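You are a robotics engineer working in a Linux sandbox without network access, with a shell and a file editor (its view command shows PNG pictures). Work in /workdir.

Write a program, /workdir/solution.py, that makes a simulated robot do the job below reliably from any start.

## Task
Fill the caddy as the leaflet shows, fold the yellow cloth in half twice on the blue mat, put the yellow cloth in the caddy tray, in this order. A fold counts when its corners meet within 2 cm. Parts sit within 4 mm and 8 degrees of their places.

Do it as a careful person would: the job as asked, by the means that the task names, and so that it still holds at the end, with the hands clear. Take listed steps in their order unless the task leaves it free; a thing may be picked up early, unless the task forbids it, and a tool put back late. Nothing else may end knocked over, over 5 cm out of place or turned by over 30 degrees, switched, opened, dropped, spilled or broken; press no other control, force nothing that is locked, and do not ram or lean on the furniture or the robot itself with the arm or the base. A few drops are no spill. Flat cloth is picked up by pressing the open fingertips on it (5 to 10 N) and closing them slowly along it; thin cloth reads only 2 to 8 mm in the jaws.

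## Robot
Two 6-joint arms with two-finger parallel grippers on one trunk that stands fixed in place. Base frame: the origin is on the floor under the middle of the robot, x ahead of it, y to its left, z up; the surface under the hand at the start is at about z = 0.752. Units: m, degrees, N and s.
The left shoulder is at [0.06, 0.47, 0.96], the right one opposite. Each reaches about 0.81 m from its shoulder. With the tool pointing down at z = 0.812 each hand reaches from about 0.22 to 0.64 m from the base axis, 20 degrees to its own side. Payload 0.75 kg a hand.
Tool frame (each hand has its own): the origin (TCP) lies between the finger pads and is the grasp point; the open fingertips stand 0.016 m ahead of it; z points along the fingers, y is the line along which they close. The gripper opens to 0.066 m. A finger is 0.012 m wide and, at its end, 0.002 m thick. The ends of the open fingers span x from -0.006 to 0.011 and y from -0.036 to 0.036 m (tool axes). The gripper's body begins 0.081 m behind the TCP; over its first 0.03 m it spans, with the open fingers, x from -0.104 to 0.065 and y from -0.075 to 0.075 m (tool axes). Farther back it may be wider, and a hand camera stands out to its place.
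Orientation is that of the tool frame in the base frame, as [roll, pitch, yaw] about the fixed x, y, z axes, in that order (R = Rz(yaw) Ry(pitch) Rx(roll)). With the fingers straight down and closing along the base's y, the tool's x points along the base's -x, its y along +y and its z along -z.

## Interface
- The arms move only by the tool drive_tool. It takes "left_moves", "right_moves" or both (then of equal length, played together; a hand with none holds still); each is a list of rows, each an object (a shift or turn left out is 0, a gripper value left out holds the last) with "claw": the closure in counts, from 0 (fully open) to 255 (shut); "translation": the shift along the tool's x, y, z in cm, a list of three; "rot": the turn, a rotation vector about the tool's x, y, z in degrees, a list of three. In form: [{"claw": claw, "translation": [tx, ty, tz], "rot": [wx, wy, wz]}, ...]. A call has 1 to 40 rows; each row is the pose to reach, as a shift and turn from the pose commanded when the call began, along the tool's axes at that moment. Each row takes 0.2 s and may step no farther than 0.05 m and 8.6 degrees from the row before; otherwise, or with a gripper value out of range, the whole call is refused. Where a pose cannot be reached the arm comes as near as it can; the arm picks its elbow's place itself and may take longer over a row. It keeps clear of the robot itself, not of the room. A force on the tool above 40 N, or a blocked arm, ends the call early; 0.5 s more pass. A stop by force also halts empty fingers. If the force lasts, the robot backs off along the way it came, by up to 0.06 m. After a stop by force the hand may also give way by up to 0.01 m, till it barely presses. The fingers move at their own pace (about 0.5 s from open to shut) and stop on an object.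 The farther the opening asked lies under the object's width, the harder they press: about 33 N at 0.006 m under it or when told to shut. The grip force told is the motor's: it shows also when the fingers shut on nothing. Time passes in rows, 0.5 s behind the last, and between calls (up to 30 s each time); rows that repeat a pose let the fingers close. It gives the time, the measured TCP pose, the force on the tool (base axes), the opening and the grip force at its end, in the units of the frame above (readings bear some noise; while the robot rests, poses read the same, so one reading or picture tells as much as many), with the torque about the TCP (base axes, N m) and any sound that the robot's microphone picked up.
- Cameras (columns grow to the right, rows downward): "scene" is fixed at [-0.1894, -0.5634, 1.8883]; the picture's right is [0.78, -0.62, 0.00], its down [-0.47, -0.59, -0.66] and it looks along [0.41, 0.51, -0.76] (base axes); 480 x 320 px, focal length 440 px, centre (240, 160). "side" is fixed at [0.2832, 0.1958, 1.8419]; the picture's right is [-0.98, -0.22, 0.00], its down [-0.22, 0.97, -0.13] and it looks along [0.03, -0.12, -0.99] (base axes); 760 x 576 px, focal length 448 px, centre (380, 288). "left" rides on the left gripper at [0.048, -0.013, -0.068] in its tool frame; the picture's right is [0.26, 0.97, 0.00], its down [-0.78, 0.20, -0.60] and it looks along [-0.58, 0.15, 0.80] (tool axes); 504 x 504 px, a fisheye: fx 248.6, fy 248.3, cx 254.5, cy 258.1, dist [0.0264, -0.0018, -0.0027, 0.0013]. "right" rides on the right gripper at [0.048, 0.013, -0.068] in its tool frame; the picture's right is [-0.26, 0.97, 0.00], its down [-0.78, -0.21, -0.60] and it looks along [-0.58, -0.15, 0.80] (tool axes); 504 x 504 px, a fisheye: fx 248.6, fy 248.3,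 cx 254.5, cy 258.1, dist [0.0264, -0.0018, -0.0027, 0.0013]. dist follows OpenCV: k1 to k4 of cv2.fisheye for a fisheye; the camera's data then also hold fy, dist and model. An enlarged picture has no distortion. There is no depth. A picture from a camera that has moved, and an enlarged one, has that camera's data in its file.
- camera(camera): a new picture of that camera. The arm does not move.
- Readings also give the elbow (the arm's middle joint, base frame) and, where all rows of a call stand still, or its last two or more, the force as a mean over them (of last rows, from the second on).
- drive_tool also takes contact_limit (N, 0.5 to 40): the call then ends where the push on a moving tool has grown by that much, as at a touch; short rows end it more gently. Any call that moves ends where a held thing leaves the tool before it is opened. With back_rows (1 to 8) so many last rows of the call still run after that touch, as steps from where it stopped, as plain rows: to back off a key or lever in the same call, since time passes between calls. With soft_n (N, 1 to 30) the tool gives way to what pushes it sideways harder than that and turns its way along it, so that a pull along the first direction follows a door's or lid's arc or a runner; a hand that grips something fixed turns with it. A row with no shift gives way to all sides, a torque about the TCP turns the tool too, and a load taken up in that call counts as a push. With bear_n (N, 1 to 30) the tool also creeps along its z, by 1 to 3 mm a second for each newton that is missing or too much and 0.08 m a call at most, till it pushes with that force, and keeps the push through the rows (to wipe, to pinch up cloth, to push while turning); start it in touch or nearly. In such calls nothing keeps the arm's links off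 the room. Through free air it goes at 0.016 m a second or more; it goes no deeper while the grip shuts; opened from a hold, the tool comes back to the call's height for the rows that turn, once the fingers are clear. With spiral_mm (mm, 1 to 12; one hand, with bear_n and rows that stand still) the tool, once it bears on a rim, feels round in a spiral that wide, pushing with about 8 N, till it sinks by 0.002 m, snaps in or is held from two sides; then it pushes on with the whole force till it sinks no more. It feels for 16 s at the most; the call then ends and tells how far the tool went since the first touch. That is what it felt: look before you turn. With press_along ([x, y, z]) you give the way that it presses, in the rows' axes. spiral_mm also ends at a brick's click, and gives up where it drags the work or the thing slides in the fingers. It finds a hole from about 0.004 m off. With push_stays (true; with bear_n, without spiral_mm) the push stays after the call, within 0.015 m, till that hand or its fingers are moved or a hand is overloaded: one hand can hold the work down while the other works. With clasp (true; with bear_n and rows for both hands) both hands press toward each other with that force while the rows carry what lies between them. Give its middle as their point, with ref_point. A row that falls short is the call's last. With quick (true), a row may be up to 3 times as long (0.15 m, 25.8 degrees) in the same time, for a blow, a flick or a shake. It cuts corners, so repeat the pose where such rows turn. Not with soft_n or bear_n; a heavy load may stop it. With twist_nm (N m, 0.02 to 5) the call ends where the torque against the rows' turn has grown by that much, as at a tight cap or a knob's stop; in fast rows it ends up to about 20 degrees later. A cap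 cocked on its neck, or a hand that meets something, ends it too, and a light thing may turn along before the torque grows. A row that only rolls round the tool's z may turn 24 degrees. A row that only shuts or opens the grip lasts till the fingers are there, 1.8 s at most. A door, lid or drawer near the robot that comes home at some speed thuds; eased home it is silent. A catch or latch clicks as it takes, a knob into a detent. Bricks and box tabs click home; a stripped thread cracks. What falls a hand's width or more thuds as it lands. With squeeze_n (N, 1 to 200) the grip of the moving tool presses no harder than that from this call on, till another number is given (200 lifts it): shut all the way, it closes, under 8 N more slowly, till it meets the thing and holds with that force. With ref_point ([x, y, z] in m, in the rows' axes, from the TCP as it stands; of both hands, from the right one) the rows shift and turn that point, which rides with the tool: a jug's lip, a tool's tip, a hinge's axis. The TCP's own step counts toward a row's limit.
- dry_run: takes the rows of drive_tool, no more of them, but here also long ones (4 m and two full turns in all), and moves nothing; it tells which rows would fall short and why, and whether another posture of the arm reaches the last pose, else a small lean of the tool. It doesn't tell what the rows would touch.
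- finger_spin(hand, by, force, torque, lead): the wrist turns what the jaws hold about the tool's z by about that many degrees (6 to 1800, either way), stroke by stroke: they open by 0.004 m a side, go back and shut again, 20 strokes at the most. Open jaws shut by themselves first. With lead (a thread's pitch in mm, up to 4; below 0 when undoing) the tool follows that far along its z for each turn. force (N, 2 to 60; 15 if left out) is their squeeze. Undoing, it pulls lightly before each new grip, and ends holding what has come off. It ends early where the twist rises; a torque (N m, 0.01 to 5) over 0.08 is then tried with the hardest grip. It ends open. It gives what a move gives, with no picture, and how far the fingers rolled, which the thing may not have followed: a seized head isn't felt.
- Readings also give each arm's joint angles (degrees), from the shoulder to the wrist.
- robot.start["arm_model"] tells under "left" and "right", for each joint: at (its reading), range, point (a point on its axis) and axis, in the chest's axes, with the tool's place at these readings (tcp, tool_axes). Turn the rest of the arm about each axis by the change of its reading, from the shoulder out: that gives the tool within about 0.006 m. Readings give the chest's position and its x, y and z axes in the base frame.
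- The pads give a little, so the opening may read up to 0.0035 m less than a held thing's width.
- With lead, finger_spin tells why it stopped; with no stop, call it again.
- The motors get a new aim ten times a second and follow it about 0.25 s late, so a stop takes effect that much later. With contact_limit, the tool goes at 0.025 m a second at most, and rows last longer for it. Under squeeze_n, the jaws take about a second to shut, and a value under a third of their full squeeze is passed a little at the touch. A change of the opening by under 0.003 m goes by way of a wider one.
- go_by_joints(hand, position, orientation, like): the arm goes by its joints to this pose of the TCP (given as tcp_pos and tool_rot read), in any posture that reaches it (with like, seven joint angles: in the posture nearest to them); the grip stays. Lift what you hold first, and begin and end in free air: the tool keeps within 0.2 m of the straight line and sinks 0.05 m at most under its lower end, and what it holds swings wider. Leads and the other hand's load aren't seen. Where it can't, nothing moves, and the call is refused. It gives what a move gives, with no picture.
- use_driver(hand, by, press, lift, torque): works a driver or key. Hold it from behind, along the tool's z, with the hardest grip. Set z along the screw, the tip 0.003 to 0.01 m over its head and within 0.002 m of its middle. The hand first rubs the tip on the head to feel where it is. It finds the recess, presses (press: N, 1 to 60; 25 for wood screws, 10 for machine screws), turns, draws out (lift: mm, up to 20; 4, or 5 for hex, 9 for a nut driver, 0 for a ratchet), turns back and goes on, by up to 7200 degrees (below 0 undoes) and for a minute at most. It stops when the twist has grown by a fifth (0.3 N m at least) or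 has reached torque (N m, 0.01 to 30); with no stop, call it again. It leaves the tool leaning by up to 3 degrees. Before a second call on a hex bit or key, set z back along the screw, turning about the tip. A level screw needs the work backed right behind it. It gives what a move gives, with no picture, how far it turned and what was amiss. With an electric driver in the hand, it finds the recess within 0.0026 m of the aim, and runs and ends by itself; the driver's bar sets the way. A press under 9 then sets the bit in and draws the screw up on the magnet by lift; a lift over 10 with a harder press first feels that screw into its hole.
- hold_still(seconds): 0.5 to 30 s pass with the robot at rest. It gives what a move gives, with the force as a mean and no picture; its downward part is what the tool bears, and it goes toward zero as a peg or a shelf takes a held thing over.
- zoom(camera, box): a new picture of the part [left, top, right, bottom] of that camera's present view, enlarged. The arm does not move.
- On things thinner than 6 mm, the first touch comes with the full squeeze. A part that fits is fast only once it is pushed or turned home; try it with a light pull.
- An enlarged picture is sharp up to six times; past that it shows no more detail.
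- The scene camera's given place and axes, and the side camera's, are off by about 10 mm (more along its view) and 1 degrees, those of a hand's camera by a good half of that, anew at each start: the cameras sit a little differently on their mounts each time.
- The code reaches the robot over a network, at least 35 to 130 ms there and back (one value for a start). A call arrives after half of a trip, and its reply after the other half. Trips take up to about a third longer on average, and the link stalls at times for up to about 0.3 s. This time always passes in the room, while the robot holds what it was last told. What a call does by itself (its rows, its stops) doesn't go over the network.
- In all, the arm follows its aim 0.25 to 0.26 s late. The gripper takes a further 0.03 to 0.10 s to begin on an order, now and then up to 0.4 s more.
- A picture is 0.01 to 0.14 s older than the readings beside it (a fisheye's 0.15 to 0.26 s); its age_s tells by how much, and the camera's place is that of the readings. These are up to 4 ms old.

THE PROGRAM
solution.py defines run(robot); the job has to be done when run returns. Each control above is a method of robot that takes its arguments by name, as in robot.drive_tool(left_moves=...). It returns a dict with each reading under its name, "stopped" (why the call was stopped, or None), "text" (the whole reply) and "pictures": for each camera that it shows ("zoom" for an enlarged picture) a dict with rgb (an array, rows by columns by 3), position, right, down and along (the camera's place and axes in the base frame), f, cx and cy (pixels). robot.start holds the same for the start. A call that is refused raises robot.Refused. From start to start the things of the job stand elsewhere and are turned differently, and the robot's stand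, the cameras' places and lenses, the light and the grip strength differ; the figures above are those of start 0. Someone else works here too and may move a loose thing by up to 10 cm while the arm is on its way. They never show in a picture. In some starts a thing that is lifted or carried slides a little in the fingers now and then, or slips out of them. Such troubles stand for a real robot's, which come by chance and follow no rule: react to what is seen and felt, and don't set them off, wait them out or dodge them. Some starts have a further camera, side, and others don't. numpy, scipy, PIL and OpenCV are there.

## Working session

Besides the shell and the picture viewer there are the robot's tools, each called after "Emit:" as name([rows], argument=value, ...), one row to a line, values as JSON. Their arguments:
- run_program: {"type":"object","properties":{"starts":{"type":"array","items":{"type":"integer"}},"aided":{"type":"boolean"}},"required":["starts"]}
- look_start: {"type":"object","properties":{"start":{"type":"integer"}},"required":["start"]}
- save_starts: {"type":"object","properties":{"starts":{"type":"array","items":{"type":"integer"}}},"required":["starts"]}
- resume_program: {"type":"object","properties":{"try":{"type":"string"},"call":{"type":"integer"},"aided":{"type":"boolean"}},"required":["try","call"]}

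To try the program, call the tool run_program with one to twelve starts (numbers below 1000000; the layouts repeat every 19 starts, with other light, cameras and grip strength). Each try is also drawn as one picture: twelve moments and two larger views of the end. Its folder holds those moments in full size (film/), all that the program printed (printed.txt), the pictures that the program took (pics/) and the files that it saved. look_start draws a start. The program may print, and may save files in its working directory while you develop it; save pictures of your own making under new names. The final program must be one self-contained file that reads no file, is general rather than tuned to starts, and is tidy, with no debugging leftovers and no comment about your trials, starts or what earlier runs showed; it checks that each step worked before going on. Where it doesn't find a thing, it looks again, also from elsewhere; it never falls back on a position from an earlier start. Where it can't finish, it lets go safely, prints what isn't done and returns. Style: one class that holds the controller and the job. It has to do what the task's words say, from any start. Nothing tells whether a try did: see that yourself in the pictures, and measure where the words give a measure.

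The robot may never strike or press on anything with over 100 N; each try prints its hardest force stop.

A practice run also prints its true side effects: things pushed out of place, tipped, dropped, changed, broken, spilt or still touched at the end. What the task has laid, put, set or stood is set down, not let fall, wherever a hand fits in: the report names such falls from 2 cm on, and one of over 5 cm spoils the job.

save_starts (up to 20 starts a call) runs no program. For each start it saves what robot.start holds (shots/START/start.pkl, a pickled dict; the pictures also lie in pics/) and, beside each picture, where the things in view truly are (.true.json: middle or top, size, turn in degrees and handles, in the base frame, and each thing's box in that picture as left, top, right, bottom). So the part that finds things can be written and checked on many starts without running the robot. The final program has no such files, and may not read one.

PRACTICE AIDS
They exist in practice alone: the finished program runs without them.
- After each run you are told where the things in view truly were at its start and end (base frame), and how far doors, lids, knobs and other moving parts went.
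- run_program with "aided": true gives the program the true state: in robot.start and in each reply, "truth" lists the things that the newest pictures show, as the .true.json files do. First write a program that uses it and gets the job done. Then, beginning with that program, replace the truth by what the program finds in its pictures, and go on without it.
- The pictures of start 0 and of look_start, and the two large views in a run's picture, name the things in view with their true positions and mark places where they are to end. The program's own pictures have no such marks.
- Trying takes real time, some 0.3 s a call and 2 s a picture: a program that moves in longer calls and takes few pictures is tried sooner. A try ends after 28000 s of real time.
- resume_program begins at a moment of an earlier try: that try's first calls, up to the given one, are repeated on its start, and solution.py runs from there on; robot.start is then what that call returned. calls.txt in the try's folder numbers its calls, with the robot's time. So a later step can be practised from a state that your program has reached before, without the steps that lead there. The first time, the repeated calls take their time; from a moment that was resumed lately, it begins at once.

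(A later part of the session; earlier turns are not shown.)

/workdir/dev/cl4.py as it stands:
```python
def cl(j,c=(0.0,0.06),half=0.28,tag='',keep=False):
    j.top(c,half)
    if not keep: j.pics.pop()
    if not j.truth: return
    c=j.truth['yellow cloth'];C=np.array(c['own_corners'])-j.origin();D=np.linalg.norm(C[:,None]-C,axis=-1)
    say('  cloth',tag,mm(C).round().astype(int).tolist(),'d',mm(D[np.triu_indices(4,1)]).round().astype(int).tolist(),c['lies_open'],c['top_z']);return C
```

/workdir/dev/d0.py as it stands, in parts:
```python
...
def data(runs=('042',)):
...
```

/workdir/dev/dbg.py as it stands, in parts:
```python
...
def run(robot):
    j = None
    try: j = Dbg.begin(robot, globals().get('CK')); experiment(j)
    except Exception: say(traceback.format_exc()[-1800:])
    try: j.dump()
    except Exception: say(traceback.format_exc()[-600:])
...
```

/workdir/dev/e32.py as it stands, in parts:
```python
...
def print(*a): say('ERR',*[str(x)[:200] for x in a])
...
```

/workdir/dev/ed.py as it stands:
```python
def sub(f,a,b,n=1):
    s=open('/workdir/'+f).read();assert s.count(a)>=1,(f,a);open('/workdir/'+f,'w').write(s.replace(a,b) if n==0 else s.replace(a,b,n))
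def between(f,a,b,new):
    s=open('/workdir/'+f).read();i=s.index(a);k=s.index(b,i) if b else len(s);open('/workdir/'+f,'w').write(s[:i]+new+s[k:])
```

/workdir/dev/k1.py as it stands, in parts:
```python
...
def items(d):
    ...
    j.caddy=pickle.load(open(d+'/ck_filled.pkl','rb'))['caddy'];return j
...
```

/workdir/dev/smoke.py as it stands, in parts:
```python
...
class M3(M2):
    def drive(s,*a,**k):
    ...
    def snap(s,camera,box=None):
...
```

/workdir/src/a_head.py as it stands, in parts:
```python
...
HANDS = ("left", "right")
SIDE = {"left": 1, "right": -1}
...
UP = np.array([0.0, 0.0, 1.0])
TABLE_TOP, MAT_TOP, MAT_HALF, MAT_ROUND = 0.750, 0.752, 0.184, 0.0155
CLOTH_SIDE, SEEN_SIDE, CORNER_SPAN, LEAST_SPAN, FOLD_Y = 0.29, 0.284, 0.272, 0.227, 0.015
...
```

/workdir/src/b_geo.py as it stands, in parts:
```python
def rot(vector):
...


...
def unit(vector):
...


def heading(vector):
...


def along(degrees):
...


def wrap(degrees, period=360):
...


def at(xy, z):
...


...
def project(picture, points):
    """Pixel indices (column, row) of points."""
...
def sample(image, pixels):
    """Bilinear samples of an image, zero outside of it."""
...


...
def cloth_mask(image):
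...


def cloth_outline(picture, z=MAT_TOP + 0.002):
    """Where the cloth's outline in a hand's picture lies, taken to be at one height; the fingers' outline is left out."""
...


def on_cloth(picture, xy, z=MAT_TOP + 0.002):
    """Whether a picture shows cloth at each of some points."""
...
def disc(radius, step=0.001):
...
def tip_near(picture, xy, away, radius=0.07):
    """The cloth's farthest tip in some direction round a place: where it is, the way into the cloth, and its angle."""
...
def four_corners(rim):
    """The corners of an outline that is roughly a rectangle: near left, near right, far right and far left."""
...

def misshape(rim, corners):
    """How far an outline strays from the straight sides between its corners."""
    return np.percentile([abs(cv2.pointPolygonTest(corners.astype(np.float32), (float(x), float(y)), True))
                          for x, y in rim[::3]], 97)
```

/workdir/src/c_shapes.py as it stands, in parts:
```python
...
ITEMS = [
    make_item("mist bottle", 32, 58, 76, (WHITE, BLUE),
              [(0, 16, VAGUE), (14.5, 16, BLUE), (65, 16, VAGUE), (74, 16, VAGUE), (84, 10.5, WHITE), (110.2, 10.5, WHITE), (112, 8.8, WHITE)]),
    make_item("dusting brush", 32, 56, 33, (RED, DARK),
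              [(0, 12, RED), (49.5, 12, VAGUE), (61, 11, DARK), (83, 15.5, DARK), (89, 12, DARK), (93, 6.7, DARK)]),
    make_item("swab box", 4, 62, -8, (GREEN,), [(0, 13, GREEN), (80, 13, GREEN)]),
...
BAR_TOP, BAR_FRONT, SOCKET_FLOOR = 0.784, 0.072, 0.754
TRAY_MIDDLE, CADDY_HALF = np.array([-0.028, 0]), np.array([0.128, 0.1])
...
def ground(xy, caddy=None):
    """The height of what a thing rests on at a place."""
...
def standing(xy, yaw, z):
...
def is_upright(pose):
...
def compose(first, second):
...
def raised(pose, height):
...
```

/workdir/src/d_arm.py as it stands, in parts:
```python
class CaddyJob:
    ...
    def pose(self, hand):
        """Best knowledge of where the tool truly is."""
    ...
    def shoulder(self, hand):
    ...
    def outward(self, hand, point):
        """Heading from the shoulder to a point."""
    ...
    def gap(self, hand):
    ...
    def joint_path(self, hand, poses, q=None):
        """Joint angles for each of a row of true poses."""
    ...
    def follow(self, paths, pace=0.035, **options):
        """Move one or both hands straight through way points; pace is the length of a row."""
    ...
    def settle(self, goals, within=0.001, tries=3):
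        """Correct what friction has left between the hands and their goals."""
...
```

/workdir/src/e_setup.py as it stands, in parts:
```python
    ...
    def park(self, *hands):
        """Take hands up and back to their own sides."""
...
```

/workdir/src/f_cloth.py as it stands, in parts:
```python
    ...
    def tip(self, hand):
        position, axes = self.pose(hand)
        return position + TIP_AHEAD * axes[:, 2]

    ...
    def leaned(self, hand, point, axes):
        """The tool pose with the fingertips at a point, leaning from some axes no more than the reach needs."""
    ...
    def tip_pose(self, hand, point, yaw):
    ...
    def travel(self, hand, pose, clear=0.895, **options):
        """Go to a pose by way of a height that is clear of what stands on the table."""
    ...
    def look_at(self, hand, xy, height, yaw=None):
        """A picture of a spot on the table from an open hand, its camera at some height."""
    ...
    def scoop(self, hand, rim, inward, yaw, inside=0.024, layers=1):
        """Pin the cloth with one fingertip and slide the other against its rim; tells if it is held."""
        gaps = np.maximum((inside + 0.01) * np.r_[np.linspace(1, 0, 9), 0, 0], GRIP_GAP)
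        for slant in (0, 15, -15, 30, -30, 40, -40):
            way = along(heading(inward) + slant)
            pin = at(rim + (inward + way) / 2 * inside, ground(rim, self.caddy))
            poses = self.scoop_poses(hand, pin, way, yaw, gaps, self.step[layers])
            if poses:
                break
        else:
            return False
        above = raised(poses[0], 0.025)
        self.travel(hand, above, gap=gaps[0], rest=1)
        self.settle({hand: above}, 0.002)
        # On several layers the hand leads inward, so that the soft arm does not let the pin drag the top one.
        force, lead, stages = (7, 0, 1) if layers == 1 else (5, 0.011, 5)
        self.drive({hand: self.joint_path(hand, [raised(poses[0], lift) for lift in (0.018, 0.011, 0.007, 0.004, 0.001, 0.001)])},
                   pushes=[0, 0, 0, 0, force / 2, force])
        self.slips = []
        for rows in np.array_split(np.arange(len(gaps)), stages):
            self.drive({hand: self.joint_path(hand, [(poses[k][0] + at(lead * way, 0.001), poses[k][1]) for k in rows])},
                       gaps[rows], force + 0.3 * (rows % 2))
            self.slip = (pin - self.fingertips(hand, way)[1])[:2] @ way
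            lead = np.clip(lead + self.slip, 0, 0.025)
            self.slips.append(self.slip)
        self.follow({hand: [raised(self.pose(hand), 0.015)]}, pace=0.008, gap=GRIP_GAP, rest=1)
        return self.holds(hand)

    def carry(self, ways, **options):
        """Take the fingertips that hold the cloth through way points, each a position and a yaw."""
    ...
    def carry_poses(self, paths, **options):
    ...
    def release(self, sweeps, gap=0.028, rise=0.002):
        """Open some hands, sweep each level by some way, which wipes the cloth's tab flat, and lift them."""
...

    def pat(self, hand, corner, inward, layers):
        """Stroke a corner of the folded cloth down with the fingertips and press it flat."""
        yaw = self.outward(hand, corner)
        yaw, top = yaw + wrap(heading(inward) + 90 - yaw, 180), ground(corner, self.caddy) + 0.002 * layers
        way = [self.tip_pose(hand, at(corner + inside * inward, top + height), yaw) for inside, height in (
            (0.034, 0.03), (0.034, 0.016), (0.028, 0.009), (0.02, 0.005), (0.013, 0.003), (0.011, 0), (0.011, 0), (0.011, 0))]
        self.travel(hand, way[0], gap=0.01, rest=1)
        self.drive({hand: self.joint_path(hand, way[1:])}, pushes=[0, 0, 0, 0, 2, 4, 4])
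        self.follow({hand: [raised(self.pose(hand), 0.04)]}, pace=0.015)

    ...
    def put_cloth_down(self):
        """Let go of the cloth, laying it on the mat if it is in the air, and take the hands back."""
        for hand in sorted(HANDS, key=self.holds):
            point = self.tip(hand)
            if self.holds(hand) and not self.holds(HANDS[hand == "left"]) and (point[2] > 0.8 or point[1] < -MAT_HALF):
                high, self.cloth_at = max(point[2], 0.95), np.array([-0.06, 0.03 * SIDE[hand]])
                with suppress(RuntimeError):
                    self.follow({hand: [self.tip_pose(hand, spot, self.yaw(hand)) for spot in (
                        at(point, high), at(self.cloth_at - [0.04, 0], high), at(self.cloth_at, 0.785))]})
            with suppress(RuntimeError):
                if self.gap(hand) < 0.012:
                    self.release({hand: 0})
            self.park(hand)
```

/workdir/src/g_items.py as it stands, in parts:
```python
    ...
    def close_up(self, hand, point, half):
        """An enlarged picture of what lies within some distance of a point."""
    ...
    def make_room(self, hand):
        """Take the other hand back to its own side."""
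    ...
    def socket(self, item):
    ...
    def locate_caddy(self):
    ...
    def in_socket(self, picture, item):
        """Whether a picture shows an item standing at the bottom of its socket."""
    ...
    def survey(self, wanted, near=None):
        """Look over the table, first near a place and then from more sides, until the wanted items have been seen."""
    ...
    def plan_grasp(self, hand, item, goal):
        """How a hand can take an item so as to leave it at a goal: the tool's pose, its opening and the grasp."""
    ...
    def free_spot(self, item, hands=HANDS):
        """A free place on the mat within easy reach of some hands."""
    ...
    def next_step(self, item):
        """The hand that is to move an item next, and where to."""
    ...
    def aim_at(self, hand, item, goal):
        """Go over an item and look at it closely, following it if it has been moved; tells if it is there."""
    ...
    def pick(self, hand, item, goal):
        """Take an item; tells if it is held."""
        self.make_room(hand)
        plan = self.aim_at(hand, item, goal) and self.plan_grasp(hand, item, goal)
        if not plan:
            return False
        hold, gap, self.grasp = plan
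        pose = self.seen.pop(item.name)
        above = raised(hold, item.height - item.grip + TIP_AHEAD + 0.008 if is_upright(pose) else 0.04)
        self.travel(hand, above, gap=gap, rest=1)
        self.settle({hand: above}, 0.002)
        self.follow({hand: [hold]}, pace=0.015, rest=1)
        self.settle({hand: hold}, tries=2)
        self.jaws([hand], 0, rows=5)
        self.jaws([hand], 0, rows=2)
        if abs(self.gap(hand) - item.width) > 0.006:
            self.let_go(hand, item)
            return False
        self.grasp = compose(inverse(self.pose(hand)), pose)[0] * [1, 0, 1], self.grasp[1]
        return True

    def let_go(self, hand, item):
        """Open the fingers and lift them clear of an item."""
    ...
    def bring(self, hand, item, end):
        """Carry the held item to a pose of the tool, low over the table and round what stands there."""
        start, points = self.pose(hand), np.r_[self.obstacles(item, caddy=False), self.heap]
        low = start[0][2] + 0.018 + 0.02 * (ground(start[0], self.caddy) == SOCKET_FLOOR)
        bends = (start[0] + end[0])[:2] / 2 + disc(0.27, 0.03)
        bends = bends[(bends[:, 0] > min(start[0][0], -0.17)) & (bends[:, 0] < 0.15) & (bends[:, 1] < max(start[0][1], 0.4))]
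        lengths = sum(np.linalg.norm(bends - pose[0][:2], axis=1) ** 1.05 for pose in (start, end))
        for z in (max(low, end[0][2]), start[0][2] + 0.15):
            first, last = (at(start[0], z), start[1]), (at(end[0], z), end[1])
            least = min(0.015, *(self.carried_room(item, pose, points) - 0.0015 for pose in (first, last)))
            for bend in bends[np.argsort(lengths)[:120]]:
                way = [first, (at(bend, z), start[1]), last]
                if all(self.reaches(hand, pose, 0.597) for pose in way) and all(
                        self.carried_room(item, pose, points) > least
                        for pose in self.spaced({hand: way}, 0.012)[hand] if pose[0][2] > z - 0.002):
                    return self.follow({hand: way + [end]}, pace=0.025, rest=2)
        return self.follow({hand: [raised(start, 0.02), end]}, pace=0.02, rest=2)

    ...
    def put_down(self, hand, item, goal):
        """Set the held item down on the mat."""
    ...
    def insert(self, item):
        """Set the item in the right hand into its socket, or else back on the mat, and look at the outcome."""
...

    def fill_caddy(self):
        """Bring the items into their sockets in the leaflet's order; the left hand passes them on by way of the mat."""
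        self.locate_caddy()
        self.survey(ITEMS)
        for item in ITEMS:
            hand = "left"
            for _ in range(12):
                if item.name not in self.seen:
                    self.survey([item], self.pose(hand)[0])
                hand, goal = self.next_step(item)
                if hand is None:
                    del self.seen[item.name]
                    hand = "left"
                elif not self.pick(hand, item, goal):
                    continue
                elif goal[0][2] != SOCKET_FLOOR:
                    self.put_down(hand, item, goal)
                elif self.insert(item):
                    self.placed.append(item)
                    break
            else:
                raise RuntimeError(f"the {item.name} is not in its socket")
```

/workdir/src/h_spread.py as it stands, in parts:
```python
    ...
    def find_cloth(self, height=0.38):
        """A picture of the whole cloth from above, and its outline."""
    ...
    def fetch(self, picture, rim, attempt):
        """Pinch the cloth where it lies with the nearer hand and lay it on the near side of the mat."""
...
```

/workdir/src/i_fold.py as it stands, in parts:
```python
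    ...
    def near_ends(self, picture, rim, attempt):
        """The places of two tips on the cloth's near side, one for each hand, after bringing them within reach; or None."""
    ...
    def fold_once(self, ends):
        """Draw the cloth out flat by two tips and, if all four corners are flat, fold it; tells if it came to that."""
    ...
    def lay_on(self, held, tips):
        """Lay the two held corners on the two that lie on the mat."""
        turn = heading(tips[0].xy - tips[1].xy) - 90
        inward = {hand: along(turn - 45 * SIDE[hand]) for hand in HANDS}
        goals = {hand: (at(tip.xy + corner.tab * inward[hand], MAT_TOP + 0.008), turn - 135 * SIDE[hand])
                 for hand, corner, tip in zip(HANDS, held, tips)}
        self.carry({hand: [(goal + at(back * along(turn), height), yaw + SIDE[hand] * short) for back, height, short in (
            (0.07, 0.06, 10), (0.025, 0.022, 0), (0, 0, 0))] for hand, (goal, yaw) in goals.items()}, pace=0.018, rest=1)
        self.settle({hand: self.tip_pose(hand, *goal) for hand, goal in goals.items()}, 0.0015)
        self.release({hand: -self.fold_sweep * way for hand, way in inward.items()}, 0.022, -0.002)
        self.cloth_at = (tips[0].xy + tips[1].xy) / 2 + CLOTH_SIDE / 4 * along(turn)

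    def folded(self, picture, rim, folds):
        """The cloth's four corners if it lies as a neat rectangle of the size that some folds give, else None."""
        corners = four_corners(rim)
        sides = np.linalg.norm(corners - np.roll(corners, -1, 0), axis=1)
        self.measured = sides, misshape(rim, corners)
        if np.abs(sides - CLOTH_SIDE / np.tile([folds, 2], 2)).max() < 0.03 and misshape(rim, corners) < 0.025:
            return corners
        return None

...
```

View /workdir/v/a.png

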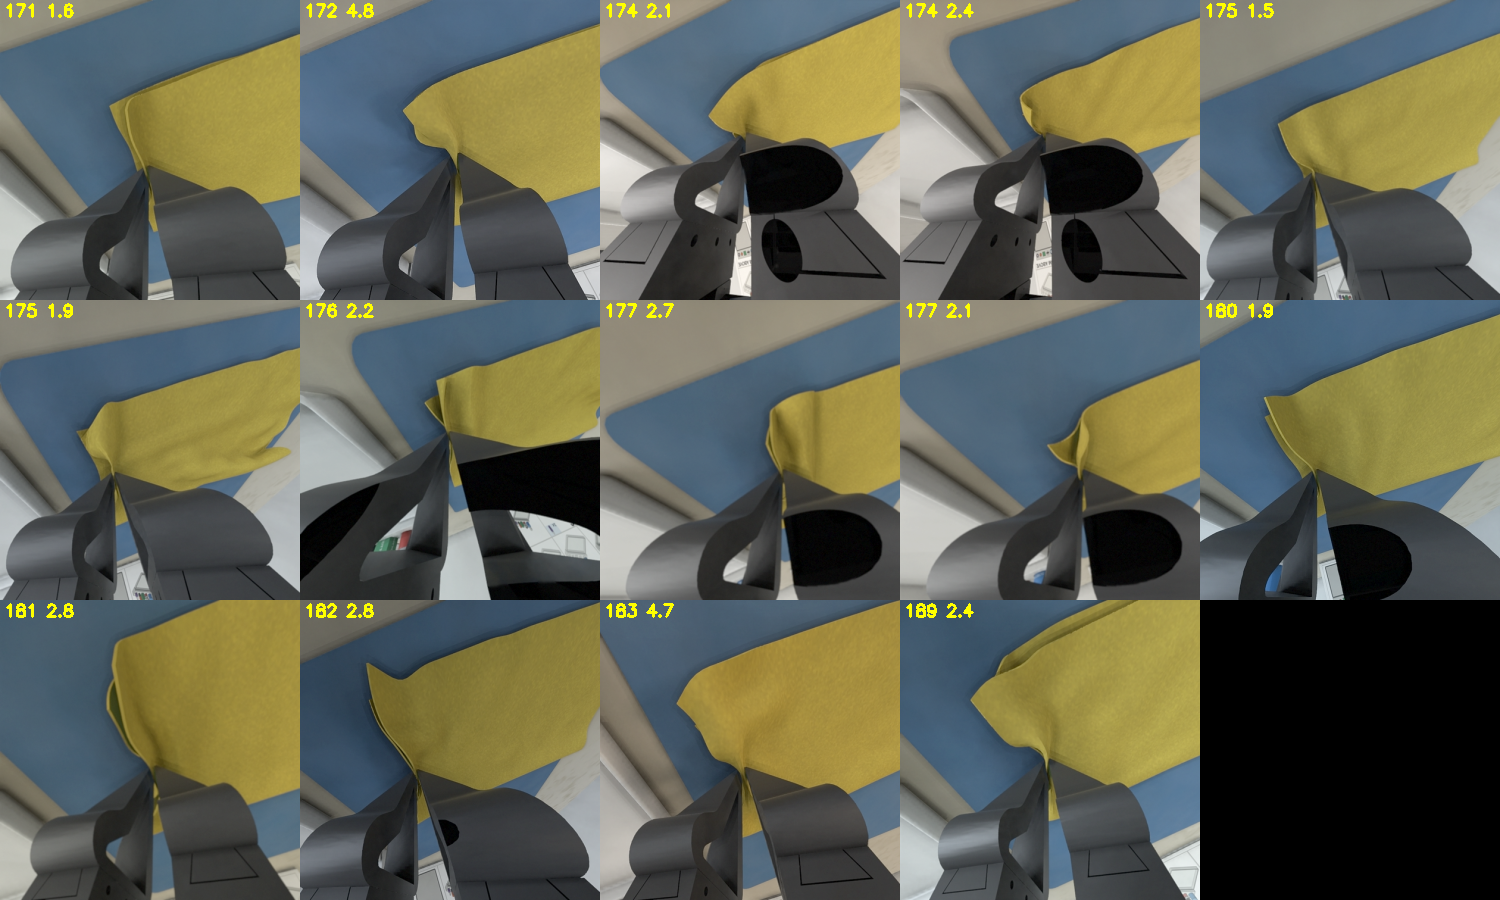

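```bash
cd /workdir; mkdir -p old/v6; cp src/*.py old/v6/; cat dev/ed.py; cat dev/mock2.py | head -60; cat dev/smoke.py | head -40
```

```text
def sub(f,a,b,n=1):
    s=open('/workdir/'+f).read();assert s.count(a)>=1,(f,a);open('/workdir/'+f,'w').write(s.replace(a,b) if n==0 else s.replace(a,b,n))
def between(f,a,b,new):
    s=open('/workdir/'+f).read();i=s.index(a);k=s.index(b,i) if b else len(s);open('/workdir/'+f,'w').write(s[:i]+new+s[k:])
from mock import *
CaddyJob.fold_sweep=0.03;CaddyJob.fold_way=0.064;CaddyJob.stow_z=0.805;CaddyJob.attempts=6;CaddyJob.bite={2:0.028,4:0.034};CaddyJob.step={1:0.002,2:0.007,4:0.012};CaddyJob.iron=0;CaddyJob.profile=[(-0.17,0.06),(-0.11,0.04),(-0.03,0.018),(0,0)]
class M2(Mock):
    robot=SimpleNamespace(Refused=KeyError)
    def drive(s,paths,*a,**k):
        r=super().drive(paths,*a,**k);s.low('apart',hands_apart(s.pose('left'),s.pose('right')));return r
    def draw_out(s,xy,away,goal):
        super().draw_out(xy,away,goal);w=55 if goal[1]<0.05 else -30;B=goal-0.016*along(w);s.poly=B+np.array([[0,0],0.29*along(w-22),0.36*along(w),0.16*along(w+45)]) if xy[1]>0.2 or w>0 else np.array([B,B+0.29*along(-56),[0.1,0.0],[0.04,0.2]])
    def low(s,k,v):
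        if v<s.worst.get(k,(9e9,))[0]: s.worst[k]=(round(float(v),3),'.'.join(dict.fromkeys(f.name for f in traceback.extract_stack()[2:-1] if f.name not in('drive','play','follow','follow_apart','carry_poses','<genexpr>'))))
    def fold_once(s,e):
        r=super().fold_once(e);s.poly=rect(-0.142,0.003 if r else 0.085,FOLD_Y-0.145,FOLD_Y+0.145,s.skew);return r
    def fold_again(s,c):
        s.pulled=max(s.shoulder('right')[1]+0.52,-0.012);super().fold_again(c);s.poly=rect(-0.142,0.003,s.pulled-0.145,s.pulled,s.skew)
    def side_ends(s,h,e):
        if h=='left': s.poly=rect(-0.142,0.003,s.pulled-0.2,s.pulled,s.skew)
        return super().side_ends(h,e)
    def locate_caddy(s):
        s.make_room('right');return s.look_at('right',np.array([-0.03,-0.27]),0.38,40)
    def stow(s,c):
        super().stow(c);s.poly=rect(-0.1375,0.0075,-0.3825,-0.2375)
    def hanging_length(s):
        s.move("right",np.array([-0.17,-0.36,0.92]),frame(70,20),rest=2,gap=FULL_GAP);T=s.shoulder('right')[:2]+[0.31,0.44];s.poly=T+np.array([[0,0],0.07*along(30),0.3*along(65),0.3*along(80),0.07*along(115)]);return s.drop
    def trail(s,y,span,drop,end):
        CaddyJob.trail(s,y,span,drop,end);s.poly=np.array([[-0.08,y],[0.05,y-0.17],[0.05,y+0.17]]) if drop<0.25 else rect(end-0.242,end+0.05,y-0.145,y+0.145,s.skew)
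    def put_cloth_down(s):
        print("  in",[f.name for f in traceback.extract_tb(sys.exc_info()[2])][:5]);super().put_cloth_down()
if __name__=='__main__':
  for shift,drop,skew in(((0,0),0.36,4),((0,0.05),0.4,-4),((-0.05,-0.05),0.3,5),((-0.05,0.05),0.39,0)):
    for what in 'fs':
      j=M2(np.array(shift));j.robot=M2.robot;j.drop=drop;j.skew=skew;j.cloth_at=np.array([0.05,0.3])
      try:
        j.poly=np.array([[0,0.376],[0.008,0.272],[0.193,0.209],[0.197,0.414]])
        if what=='f': j.fold_and_stow()
        else: j.poor_rounds=j.good_rounds=0;j.fold_once(j.spread(*j.find_cloth(),0))
        print('ok',what,round(j.t))
      except Exception as e: print("FAIL",e,[f.name for f in traceback.extract_tb(sys.exc_info()[2])][:6])
      print(shift,{k:v for k,v in j.worst.items() if v[0]<dict(room=0.004,apart=0.02,J6=12,J7=25).get(k,0.003)})
"""exercise the debug wrappers offline: python3 dev/smoke.py cl4.py e27.py"""
import sys,os
from mock2 import *
import mock2
start=pickle.load(open('/workdir/shots/0/start.pkl','rb'))
ns=dict(vars(mock2))
class M3(M2):
    def drive(s,*a,**k):
        r=super().drive(*a,**k);s.now['time_s']=s.t;return r
    def snap(s,camera,box=None):
        if camera in HANDS: return super().snap(camera,box)
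        K=four_corners(s.poly) if np.ptp(s.poly[:,1])>0.2 else s.poly[[np.argmax(s.poly@along(135))]*4];K=K[[0,0,1,1]]+[[0,0],[0.012,0],[0,-0.011],[0.002,0.013]]
        s.truth={'blue mat':{'top':[0,0,0]},'yellow cloth':{'own_corners':np.c_[K,[0.753,0.77,0.77,0.754] if np.ptp(s.poly[:,1])>0.2 else [0.753,0.755,0.76,0.77]],'lies_open':0,'top_z':0}}
        return dict(start['pictures'][camera],camera=camera)
M3.learn_pose=lambda s,p:p.update(edge_fit=1.0)
ns['CaddyJob']=M3
src=''.join(open('/workdir/dev/'+f).read() for f in ['dbg.py']+sys.argv[1:])
j0=M3(np.zeros(2))
os.makedirs('/tmp/chk/x_start114',exist_ok=True);os.chdir('/tmp/chk/x_start114')
exec(src,ns)
j=ns['Dbg'].__new__(ns['Dbg']);j.__dict__.update(j0.__dict__);j.robot=M2.robot;j.drop=0.36;j.skew=2;j.cloth_at=np.array([0.05,0.3])
j.fixed={k:v for k,v in start['pictures'].items() if k not in HANDS}
j.now.update(time_s=0,text='',**{h+k:0 for h in HANDS for k in('_gripper_force','_force')})
j.poly=np.array([[0,0.376],[0.008,0.272],[0.193,0.209],[0.197,0.414]])
if 'final_look' in ns: j.in_socket=lambda *a:True;ns['final_look'](j)
try: ns['experiment'](j)
except TimeoutError: pass
ns['print']('x');j.dump()
sys.stdout.write(open('out.txt').read()[-int(os.environ.get("N",2500)):]);print(j.worst)
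# fake robot: the real class up to its first move
import runpy
g=runpy.run_path('/workdir/solution.py')
class R:
    Refused=KeyError
    def drive_tool(s,**k): raise SystemError('first move')
r=R();r.start=start;g['run'](r);sys.stdout.write(open('out.txt').read()[-200:])
```

```bash
cd /workdir; cat dev/mock.py; grep -h "cloth end\|cloth stow" runs/042_*/out.txt | cut -c1-110 | head -24
```

```text
from lib import *
import copy,traceback
L0=pickle.load(open('runs/031_start2/ck_fold1.pkl','rb'))
VIEW=dict(rgb=np.zeros((504,504,3),np.uint8),f=248.6,fy=248.3,cx=254.5,cy=258.1,dist=[0.0264,-0.0018,-0.0027,0.0013],model='fisheye')
PIX=np.stack(np.meshgrid(np.arange(504),np.arange(504)),-1)
def rect(x0,x1,y0,y1,a=0):
    P=np.array([[x0,y1],[x0,y0],[x1,y0],[x1,y1]]);c=P.mean(0);return c+(P-c)@rot(UP*np.radians(a))[:2,:2].T
class Mock(CaddyJob):
    def __init__(s,shift):
        s.__dict__.update(copy.deepcopy({k:v for k,v in L0.items() if k!='pics'}));s.placed=list(ITEMS);s.to_mat=(s.to_mat[0],s.to_mat[1]-at(shift,0))
        s.now={'stopped':None,'left_finger_gap':0.066,'right_finger_gap':0.066};s.t=0;s.worst={};s.tag=''
        for h in HANDS: s.arm[h].view=VIEW;s.arm[h].q=s.posture(h,*s.park_pose(h))
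    def low(s,k,v):
        if v<s.worst.get(k,(9e9,))[0]: s.worst[k]=(round(float(v),3),[f.name for f in traceback.extract_stack()[2:-3]][-4:])
    def drive(s,paths,gaps=None,pushes=None,**o):
        n=len(next(iter(paths.values())));s.t+=0.2*n+0.6;pts=s.obstacles(None)
        for h,P in paths.items():
            for a,b in zip([s.arm[h].q]+P,P):
                A,B=s.true_pose(h,a),s.true_pose(h,b)
                s.low('step',0.05-np.linalg.norm(A[0]-B[0]));s.low('turn',8.6-np.degrees(np.linalg.norm(turn_of(A[1]@B[1].T))));s.low('J6',np.degrees(b[4]));s.low('J7',175-abs(np.degrees(b[5])))
                s.low('room',hand_distance(pts,B[:2],s.gap(h)))
            s.arm[h].q=P[-1]
            if gaps is not None: s.now[h+'_finger_gap']=max(gaps[n-1],0.002)
        s.low('hands',np.linalg.norm((s.pose('left')[0]-0.1*s.pose('left')[1][:,2])-(s.pose('right')[0]-0.1*s.pose('right')[1][:,2])))
        return True
    def jaws(s,hands,gap,rows=1,**o):
        for h in hands: s.now[h+'_finger_gap']=gap
    def learn_pose(s,p): pass
    def hanging_length(s):
        s.move("right",np.array([-0.17,-0.36,0.92]),frame(70,20),rest=2,gap=FULL_GAP);s.poly=np.array([[-0.07,-0.1],[0,0.2],[-0.14,0.1]]);return s.drop
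    def trail(s,y,span,drop,end):
        super().trail(y,span,drop,end);s.poly=np.array([[-0.11,y],[0.05,y-0.17],[0.05,y+0.17]]) if drop<0.25 else rect(end-0.242,end+0.05,y-0.145,y+0.145,s.skew)
    def snap(s,camera,box=None):
        p=dict(VIEW,camera=camera,gap=s.gap(camera));s.place_eye(p,*s.pose(camera));xy=on_plane(p,PIX,0.754)
        M=np.zeros((1400,1400),np.float32);cv2.fillPoly(M,[np.rint(s.poly*1000+700).astype(int)],1)
        m=sample(M,xy*1000+700)[...,None];p['image']=(m*[170,140,30]+(1-m)*MAT_COLOUR).astype(np.float32);return p
if __name__=='__main__':
  for shift,drop,skew in(((0,0),0.36,4),((0,0.05),0.4,-4),((-0.05,-0.05),0.22,5),((-0.05,0.05),0.3,0)):
    j=Mock(np.array(shift));j.drop=drop;j.skew=skew
    try:
        j.poly=np.array([[0,0.376],[0.008,0.272],[0.193,0.209],[0.197,0.414]]);j.spread(*j.find_cloth((0.05,0.3)),0)
        p,rim=j.find_cloth((-0.05,0.03));C=j.near_corners(p,rim);r=j.fold_once(C);j.poly=rect(-0.142,0.003,-0.165,0.125,skew)
        C=j.folded((-0.07,-0.02),(0.29,0.145));j.fold_again(C);j.poly=rect(-0.142,0.003,-0.165,-0.02,skew)
        C=j.folded((-0.07,-0.09),(0.145,0.145));j.pat('right',C[1]+[0.022,0.022],45);j.pat('right',C[1:3].mean(0)+[0,0.02],90);j.stow(C);j.poly=rect(-0.14,0.005,-0.38,-0.24)
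        j.fetch(*j.find_cloth((-0.065,-0.31),0.3),0);j.now['left_finger_gap']=0.002;j.put_cloth_down();print('ok',r,round(j.t))
    except Exception: print(traceback.format_exc()[-900:])
    print(shift,j.worst)
  cloth stow [[-132, -230, 755], [-134, -245, 770], [-131, -224, 763], [-133, -232, 759]] d [21, 10, 5, 22, 17
  cloth end [[-132, -229, 755], [-129, -232, 771], [-125, -215, 766], [-132, -228, 760]] d [17, 19, 5, 18, 12,
  cloth stow [[-139, -272, 764], [-143, -253, 755], [-149, -256, 755], [-128, -247, 755]] d [21, 21, 29, 7, 16
  cloth end [[-140, -252, 762], [-147, -239, 755], [-149, -244, 755], [-128, -245, 755]] d [16, 14, 16, 5, 20,
  cloth stow [[-123, -235, 760], [-111, -234, 755], [-101, -257, 764], [-104, -241, 759]] d [13, 31, 20, 27, 1
  cloth end [[-126, -231, 757], [-111, -233, 755], [-118, -237, 762], [-115, -227, 756]] d [15, 11, 12, 11, 7,
  cloth stow [[-137, -237, 755], [-133, -253, 772], [-125, -247, 758], [-141, -235, 763]] d [24, 16, 9, 17, 22
  cloth end [[-137, -236, 755], [-133, -242, 769], [-124, -244, 758], [-140, -234, 762]] d [16, 16, 8, 14, 13,
  cloth stow [[-137, -249, 758], [-145, -253, 755], [-144, -238, 769], [-70, -317, 763]] d [9, 17, 96, 20, 99,
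  cloth end [[-137, -249, 758], [-145, -253, 755], [-144, -238, 769], [-70, -317, 763]] d [9, 17, 96, 20, 99, 
  cloth stow [[-139, -245, 755], [-125, -247, 763], [-69, -246, 759], [-131, -247, 757]] d [16, 70, 8, 56, 8, 
  cloth end [[-139, -244, 755], [-114, -241, 761], [-59, -245, 758], [-131, -246, 757]] d [26, 80, 8, 55, 18, 
  cloth stow [[-123, -235, 755], [-132, -257, 761], [-138, -236, 758], [-129, -236, 755]] d [24, 15, 6, 22, 22
  cloth end [[-123, -234, 755], [-129, -235, 762], [-135, -218, 755], [-128, -228, 755]] d [9, 20, 8, 19, 10, 
  cloth stow [[-148, -265, 765], [-145, -245, 760], [-137, -248, 761], [-139, -248, 755]] d [21, 21, 22, 9, 8,
  cloth end [[-139, -248, 765], [-137, -233, 756], [-137, -246, 759], [-138, -247, 755]] d [18, 7, 10, 13, 14,
  cloth stow [[-134, -249, 755], [-133, -254, 769], [-133, -234, 755], [-140, -266, 755]] d [15, 15, 18, 24, 2
  cloth end [[-134, -249, 755], [-134, -254, 768], [-133, -234, 755], [-140, -266, 755]] d [14, 15, 18, 24, 19
```

```bash
cd /workdir; cat > /tmp/ed1.py <<'E'
import sys;sys.path.insert(0,'/workdir/dev')
from ed import *
between('src/b_geo.py','def misshape(',None,'''def misshape(rim, corners):
    """How far an outline strays from the straight sides between its corners."""
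    return np.percentile([abs(cv2.pointPolygonTest(corners.astype(np.float32), (float(x), float(y)), True))
                          for x, y in rim[::3]], 97)


def layer_edges(picture, corner, out, back, z):
    """Along one side of the folded cloth: distances from a corner, and how far out the outline and the top layer's edge lie there."""
    way, across = np.arange(-0.01, 0.07, 0.0005), np.arange(-0.045, 0.025, 0.0004)
    xy = corner + way[:, None, None] * back + across[:, None] * out
    image = sample(picture["image"], project(picture, np.dstack([xy, np.full(xy.shape[:2], z)])))
    cloth, light = cloth_mask(image), ndimage.gaussian_filter(np.log(image[..., :2].sum(2) + 5), (2.5, 0.5))
    fall = np.roll(light, 2, 1) - np.roll(light, -2, 1)
    shadow = (fall > 0.11) & (fall >= np.roll(fall, -1, 1)) & np.roll(cloth, 7, 1) & np.roll(cloth, 1, 1) & (across > across[8])
    rim = np.where(cloth.any(1), len(across) - 1 - np.argmax(cloth[:, ::-1], 1), 0)
    return way, across[[rim, np.minimum(np.where(shadow.any(1), np.argmax(shadow, 1), rim), rim)]]


def layer_corners(picture, corner, outs, z):
    """Where the folded cloth's outline and its top layer have their corners, and how askew the top layer's edges run."""
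    sides = [layer_edges(picture, corner, outs[k], -outs[1 - k], z) for k in range(2)]

    def edge(layer, k, distance):
        way, edges = sides[k]
        return np.median(edges[layer, np.abs(way - np.clip(distance - offsets[layer, 1 - k], 0, 0.06)) < 0.011])

    offsets = np.full((2, 2), -0.015)
    for _, layer, k in np.ndindex(3, 2, 2):
        offsets[layer, k] = edge(layer, k, 0.013)
    return *(corner + offsets @ outs), max(abs(edge(1, k, 0.04) - offsets[1, k]) for k in range(2))


''')
between('src/f_cloth.py','    def pat(','    def put_cloth_down','''    def stroke(self, hand, corner, inward, shift, layers):
        """Press a corner of the folded cloth flat with the fingertips and slide its top layer over the others."""
        yaw, top = self.outward(hand, corner), ground(corner, self.caddy) + 0.001 * layers
        yaw += wrap(heading(inward) + 90 - yaw, 180)
        # Pushed inward from its very corner, the layer would buckle.
        spot = corner + inward * (self.inset if shift @ inward < 0.003 else 0.04)
        way = [self.tip_pose(hand, at(spot + inside * inward, top + height), yaw) for inside, height in (
            (0.018, 0.032), (0.018, 0.02), (0.013, 0.013), (0.007, 0.008), (0.002, 0.004), (0, 0), (0, 0), (0, 0))]
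        self.travel(hand, way[0], gap=0.01, rest=1)
        self.drive({hand: self.joint_path(hand, way[1:])}, pushes=[0, 0, 0, 0, 2, 4, 4])
        goal = aim = self.tip(hand)[:2] + shift
        for _ in range(3):
            if (goal - self.tip(hand)[:2]) @ unit(shift) < 0.002:
                break
            way = [self.tip_pose(hand, at(xy, top), yaw) for xy in np.linspace(self.tip(hand)[:2], aim, 5)[1:]]
            self.drive({hand: self.joint_path(hand, way)}, pushes=[4] * 4)
            aim = aim + goal - self.tip(hand)[:2]
        self.follow({hand: [raised(self.pose(hand), 0.04)]}, pace=0.015)

''')
sub('src/f_cloth.py','(5, 0.011, 5)','(self.force[layers], 0.011, 5)')
sub('src/i_fold.py','''        goals = {hand: (at(tip.xy + corner.tab * inward[hand], MAT_TOP + 0.008), turn - 135 * SIDE[hand])
''','''        allowance = 0.006 * along(turn) + 0.004 * along(turn + 90)
        goals = {hand: (at(tip.xy + allowance + corner.tab * inward[hand], MAT_TOP + 0.008), turn - 135 * SIDE[hand])
''')
sub('src/i_fold.py','''-self.fold_sweep * way for hand, way in inward.items()}, 0.022, -0.002)
''','''-0.025 * way for hand, way in inward.items()}, 0.022, -0.002)
        self.lowest = [tip.xy - 0.004 * inward[hand] for hand, tip in zip(HANDS, tips)]
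''')
between('src/i_fold.py','    def folded(',None,'''    def look_at_layers(self, hand, corner, outs, layers):
        """Look closely at a corner of the folded cloth, whose sides face two ways; gives what layer_corners does."""
        middle = corner - 0.018 * outs.sum(0)
        self.look_at(hand, middle, 0.18, 0)
        picture = self.close_up(hand, at(middle, MAT_TOP), 0.07)
        corner = tip_near(picture, corner, outs.sum(0), 0.05).xy
        return layer_corners(picture, corner, outs, ground(corner, self.caddy) + 0.002 * layers)

    def even_corner(self, hand, corner, outs, layers, lowest, short, within):
        """Slide the top layer until it ends a little short of the lowest one at a corner; gives how far apart the layers end."""
        self.make_room(hand)
        for strokes in range(4):
            outer, top, askew = self.look_at_layers(hand, corner, outs, layers)
            if strokes == 0:
                # The lowest layer's corner, as it was seen before the fold, may now be hidden.
                lowest = outer - np.clip(outs @ (outer - lowest), 0, 0.03) @ outs if lowest is not None else outer
            shift = lowest - np.asarray(short) @ outs - top
            if askew > 0.016 or np.linalg.norm(shift) > 0.045:
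                return np.inf
            if strokes == 3 or np.linalg.norm(shift) < within and (strokes or layers == 2):
                break
            self.stroke(hand, top, -unit(outs.sum(0)), shift, layers)
        return max(np.linalg.norm(top - lowest) + 0.003, np.linalg.norm(outer - top), np.linalg.norm(outer - lowest))

    def in_tray(self, corners):
        middle, yaw = self.tray()
        return np.abs((corners - middle) @ along([yaw, yaw + 90])).max() < 0.1

    def folded(self, rim, folds):
        """The cloth's four corners if it lies as a rectangle folded once or twice whose layers can be evened, else None."""
        corners = four_corners(rim)
        sides = np.linalg.norm(corners - np.roll(corners, -1, 0), axis=1)
        self.measured = sides, misshape(rim, corners)
        if np.abs(sides - CLOTH_SIDE / np.tile([folds, 2], 2)).max() > 0.03 or misshape(rim, corners) > 0.025:
            return None
        near = heading(corners[0] - corners[1]) + 90
        left, right = (along([near, near + turn]).T for turn in (-90, 90))
        if folds == 1:
            neat = (self.even_corner("left", corners[0], left, 2, self.lowest[0], (0, -0.002), 0.008) < 0.016
                    and self.even_corner("right", corners[1], right, 2, self.lowest[1], (0, 0.003), 0.006) < 0.016)
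        else:
            hand, short = HANDS[int(corners[0, 1] < -0.1)], 0.004 * (self.lowest is None)
            neat = self.even_corner(hand, corners[0], left, 4, self.lowest, (short, short), 0.007) < self.neat
        return corners if neat else None

    def take_side(self, ends, layers, way, bite):
        """Scoop up the right side of the folded cloth some way from its near end; gives its heading and the spot, or None."""
        self.make_room("right")
        yaw, picture = heading(ends[1] - ends[0]), self.look_at("right", ends.mean(0), 0.2, 0)
        near, far = (tip_near(picture, xy, along(yaw - turn), 0.06).xy for xy, turn in zip(ends, (135, 45)))
        yaw = heading(far - near)
        spot, out = near + way * along(yaw), along(yaw - 90)
        rim = (cloth_outline(picture) - spot) @ np.array([along(yaw), out]).T
        spot = spot + out * rim[(np.abs(rim) < [0.008, 0.03]).all(1), 1].max(initial=-0.01)
        return (yaw, spot) if self.scoop("right", spot, -out, yaw, bite, layers) else None

    def holds_both_layers(self, yaw, spot):
        """Lift the side in the right hand back from its spot to see that no layer stays there; if one does, lay it down again."""
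        start, inward = self.tip("right"), along(yaw + 90)
        if self.gap("right") > 0.0025:
            self.carry({"right": [(start + at(0.03 * inward, 0.04), self.yaw("right"))]}, pace=0.02, rest=2)
            if on_cloth(self.snap("right"), spot + 0.012 * inward + disc(0.008)).mean() < 0.2:
                return True
        self.carry({"right": [(at(start, MAT_TOP + 0.008), self.yaw("right"))]}, pace=0.015, rest=1)
        self.release({"right": -0.03 * inward}, 0.024, 0)
        return False

    def fold_again(self, corners):
        """Draw the strip by its right end till the left one is within reach, and lay the one on the other; tells if it did."""
        way, bite = self.grips[self.regrips % len(self.grips)]
        self.regrips += 1
        grip = self.take_side(corners[1:3], 2, way, bite)
        if not grip or not self.holds_both_layers(*grip):
            return False
        (first, spot), yaw = grip, self.yaw("right")
        # A wide gap means that the layers lie doubled between the fingers, so more of them comes out.
        tab = bite - 0.008 - self.slip + 0.012 * (self.gap("right") > 0.0038)
        pull = np.array([0, max(self.shoulder("right")[1] + 0.52, -0.012) - corners[0, 1]])
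        start = at(spot + (bite + self.slip) * along(first + 90), MAT_TOP)
        self.carry({"right": [(start + at(0.15 * pull, 0.06), yaw), (start + at(pull + [0, 0.046], 0.1), yaw)]}, pace=0.02, rest=1)
        ends = corners[[0, 3]] + pull
        picture = self.look_at("left", ends.mean(0), 0.2, 0)
        near, far = (tip_near(picture, xy, along(first + turn), 0.06).xy for xy, turn in zip(ends, (135, 45)))
        self.park("left")
        last = heading(far - near)
        onward = along(last + 90)
        end = at(near + (way - 0.003) * along(last) - tab * onward, MAT_TOP + 0.012)
        self.carry({"right": [(end + at(-short * onward, height), yaw + last - first) for short, height in (
            (0.125, 0.105), (0.07, 0.062), (0.025, 0.022), (0, 0))]}, pace=0.02, rest=1)
        self.settle({"right": self.tip_pose("right", end, yaw + last - first)}, 0.002, 2)
        self.release({"right": (tab + 0.014) * onward}, 0.024, 0.003)
        self.cloth_at, self.lowest = (near + far) / 2 - CLOTH_SIDE / 4 * onward, near + 0.002 * along(last + 135)
        return True

    def tray(self):
        """The middle of the tray's floor and the caddy's heading."""
        origin, axes = self.caddy
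        return origin[:2] + axes[:2, :2] @ TRAY_MIDDLE, heading(axes[:, 0])

    def stow(self, corners):
        """Take the folded cloth by its closed side and draw it over the tray's rim onto its floor."""
        self.locate_caddy()
        self.lowest, bite = None, self.stow_bite
        grip = self.take_side(corners[1:3], 4, CLOTH_SIDE / 4, bite)
        if not grip:
            return
        start, axes, (middle, last) = self.tip("right"), self.pose("right")[1], self.tray()
        first, tab, onward = grip[0], bite - 0.008 - self.slip, along(last - 90)
        way = [(at(start[:2] + 0.005 * along(first - 90), 0.79), axes)]
        way += [(at(middle + ahead * onward, z), rot(UP * np.radians(last - first)) @ axes) for ahead, z in (
            (-0.125, 0.805), (-0.06, 0.805), (0, 0.795), (0.07 - tab, 0.78), (0.08 - tab, 0.768))
                if ahead > min((start[:2] - middle) @ onward, 0.01)]
        self.carry_poses({"right": [self.leaned("right", *step) for step in way]}, pace=0.015, rest=1)
        self.release({"right": (tab + 0.008) * onward}, 0.024, 0.007)
        self.cloth_at = middle

    def fold_and_stow(self):
        """Work on the cloth step by step, each chosen by a new look at it, until it lies folded twice in the tray."""
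        folds = self.poor_rounds = self.good_rounds = self.regrips = 0
        for attempt in range(self.attempts):
            try:
                picture, rim = self.find_cloth(0.3 if folds else 0.38)
                corners = self.folded(rim, folds) if folds else None
                if corners is None and folds:
                    folds = self.regrips = 0
                    self.fetch(picture, rim, attempt)
                elif corners is None:
                    ends = self.near_ends(picture, rim, attempt)
                    folds = int(bool(ends) and self.fold_once(ends))
                elif folds == 1:
                    folds += self.fold_again(corners)
                elif not self.in_tray(corners):
                    self.stow(corners)
                else:
                    return
            except (RuntimeError, self.robot.Refused) as trouble:
                print(trouble)
                self.poor_rounds += 1
                self.put_cloth_down()
        raise RuntimeError("the cloth does not lie folded twice in the tray")
''')
# items
sub('src/g_items.py','''        plan = self.aim_at(hand, item, goal) and self.plan_grasp(hand, item, goal)
''','''        upright = is_upright(self.seen[item.name])
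        plan = self.aim_at(hand, item, goal) and is_upright(self.seen[item.name]) == upright and self.plan_grasp(hand, item, goal)
''')
sub('src/g_items.py','''                    return self.follow({hand: way + [end]}, pace=0.025, rest=2)
''','''                    with suppress(RuntimeError):
                        return self.follow({hand: way + [end]}, pace=0.025, rest=2)
''')
sub('src/g_items.py','''        position, axes = self.pose(hand)
        height = item.height''','''        position, axes = self.pose(hand)
        self.grasp, height = None, item.height''')
sub('src/g_items.py','''        hold, gap, self.grasp = plan
''','''        hold, gap, grasp = plan
''')
sub('src/g_items.py','''[0] * [1, 0, 1], self.grasp[1]
''','''[0] * [1, 0, 1], grasp[1]
''')
between('src/g_items.py','    def fill_caddy(',None,'''    def give_up_item(self, hand, item):
        """Set down what a hand still holds, on the mat or else right where it is, and take the hand back."""
        if self.grasp is not None and self.gap(hand) > 0.005:
            try:
                self.put_down(hand, item, standing(self.free_spot(item, [hand]), 0, MAT_TOP))
            except (RuntimeError, self.robot.Refused):
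                foot = compose(self.pose(hand), self.grasp)[0]
                with suppress(RuntimeError):
                    self.follow({hand: [raised(self.pose(hand), ground(foot, self.caddy) - foot[2])]}, pace=0.008, rest=2)
                    self.let_go(hand, item)
        self.grasp = None
        self.park(hand)

    def place(self, item):
        """Bring an item into its socket; the left hand passes it on by way of the mat."""
        hand = "left"
        for _ in range(14):
            if item.name not in self.seen:
                self.survey([item], self.pose(hand)[0])
            hand, goal = self.next_step(item)
            if hand is None:
                del self.seen[item.name]
                hand = "left"
                continue
            try:
                if not self.pick(hand, item, goal):
                    continue
                if goal[0][2] != SOCKET_FLOOR:
                    self.put_down(hand, item, goal)
                elif self.insert(item):
                    return self.placed.append(item)
            except (RuntimeError, self.robot.Refused) as trouble:
                print(trouble)
                self.give_up_item(hand, item)
        raise RuntimeError(f"the {item.name} could not be put into its socket")

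    def items_in_place(self):
        """The items that a new look shows in their sockets."""
        self.locate_caddy()
        picture = self.look_at("right", self.socket(ITEMS[2])[0][:2] - [0.03, 0], 0.3, 0)
        return [item for item in ITEMS if self.in_socket(picture, item)
                or self.in_socket(self.close_up("right", self.socket(item)[0] + 0.6 * item.height * UP, 0.06), item)]

    def fill_caddy(self):
        """Bring the items into their sockets in the leaflet's order, until a last look shows all of them there."""
        self.locate_caddy()
        self.survey(ITEMS)
        for _ in range(3):
            for item in ITEMS:
                if item not in self.placed:
                    self.place(item)
            self.placed = self.items_in_place()
            if len(self.placed) == len(ITEMS):
                return
        raise RuntimeError("not all items stay in their sockets")
''')
E
python3 /tmp/ed1.py; tail -5 src/b_geo.py | cat -A | cut -c1-60; head -3 src/c_shapes.py | cat -A | cut -c1-50
cat > dev/d5.py <<'E'
from d0 import *
for two in(True,False):
    o=[]
    for p in [p for p in data() if p['two']==two]:
        S=p['stack'];z=S[0,2]+(0.004 if two else 0.007);c=tip_near(p,S[0,:2],-p['inward'],0.05).xy;s=np.sign(p['inward']);outs=np.array([[-1,0],[0,-s[1]]])
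        O,T,a=layer_corners(p,c,outs,z);o.append('%s:%d'%(p['name'],1000*a))
    print(*o)
E
python3 dev/d5.py
```

```text
    for _, layer, k in np.ndindex(3, 2, 2):$
        offsets[layer, k] = edge(layer, k, 0.013)$
    return *(corner + offsets @ outs), max(abs(edge(1, k, 0.
$
$
$
$
# Colours once the mat has been given its known on
171/16:0 171/18:0 171/20:1 171/22:1 172/16:2 172/18:1 174/18:2 174/20:1 174/61:1 174/63:1 174/65:6 174/67:4 175/26:2 175/28:2 175/30:1 175/60:0 175/62:4 175/64:3 176/34:3 176/36:2 177/15:1 177/17:1 177/61:2 177/63:3 177/65:2 180/15:4 180/17:4 181/16:3 181/18:1 181/20:1 182/16:5 182/18:5 182/20:22 183/30:3 183/32:0 183/34:1 189/28:1 189/30:5 189/32:3
172/26:3 172/28:2 172/30:0 172/38:2 172/40:2 172/42:3 174/75:6 174/77:2 174/85:1 174/87:1 176/44:1 176/46:2 176/54:7 176/56:2 177/25:1 177/27:3 177/29:1 177/37:1 177/39:0 177/41:4 177/73:17 177/81:1 181/28:1 181/30:5 181/32:2 181/40:1 181/42:3 182/28:1 182/30:2 182/38:2 182/40:2 183/42:7 183/44:1 183/46:3 183/54:2 183/56:1 189/40:5 189/42:2 189/50:2 189/52:2
```

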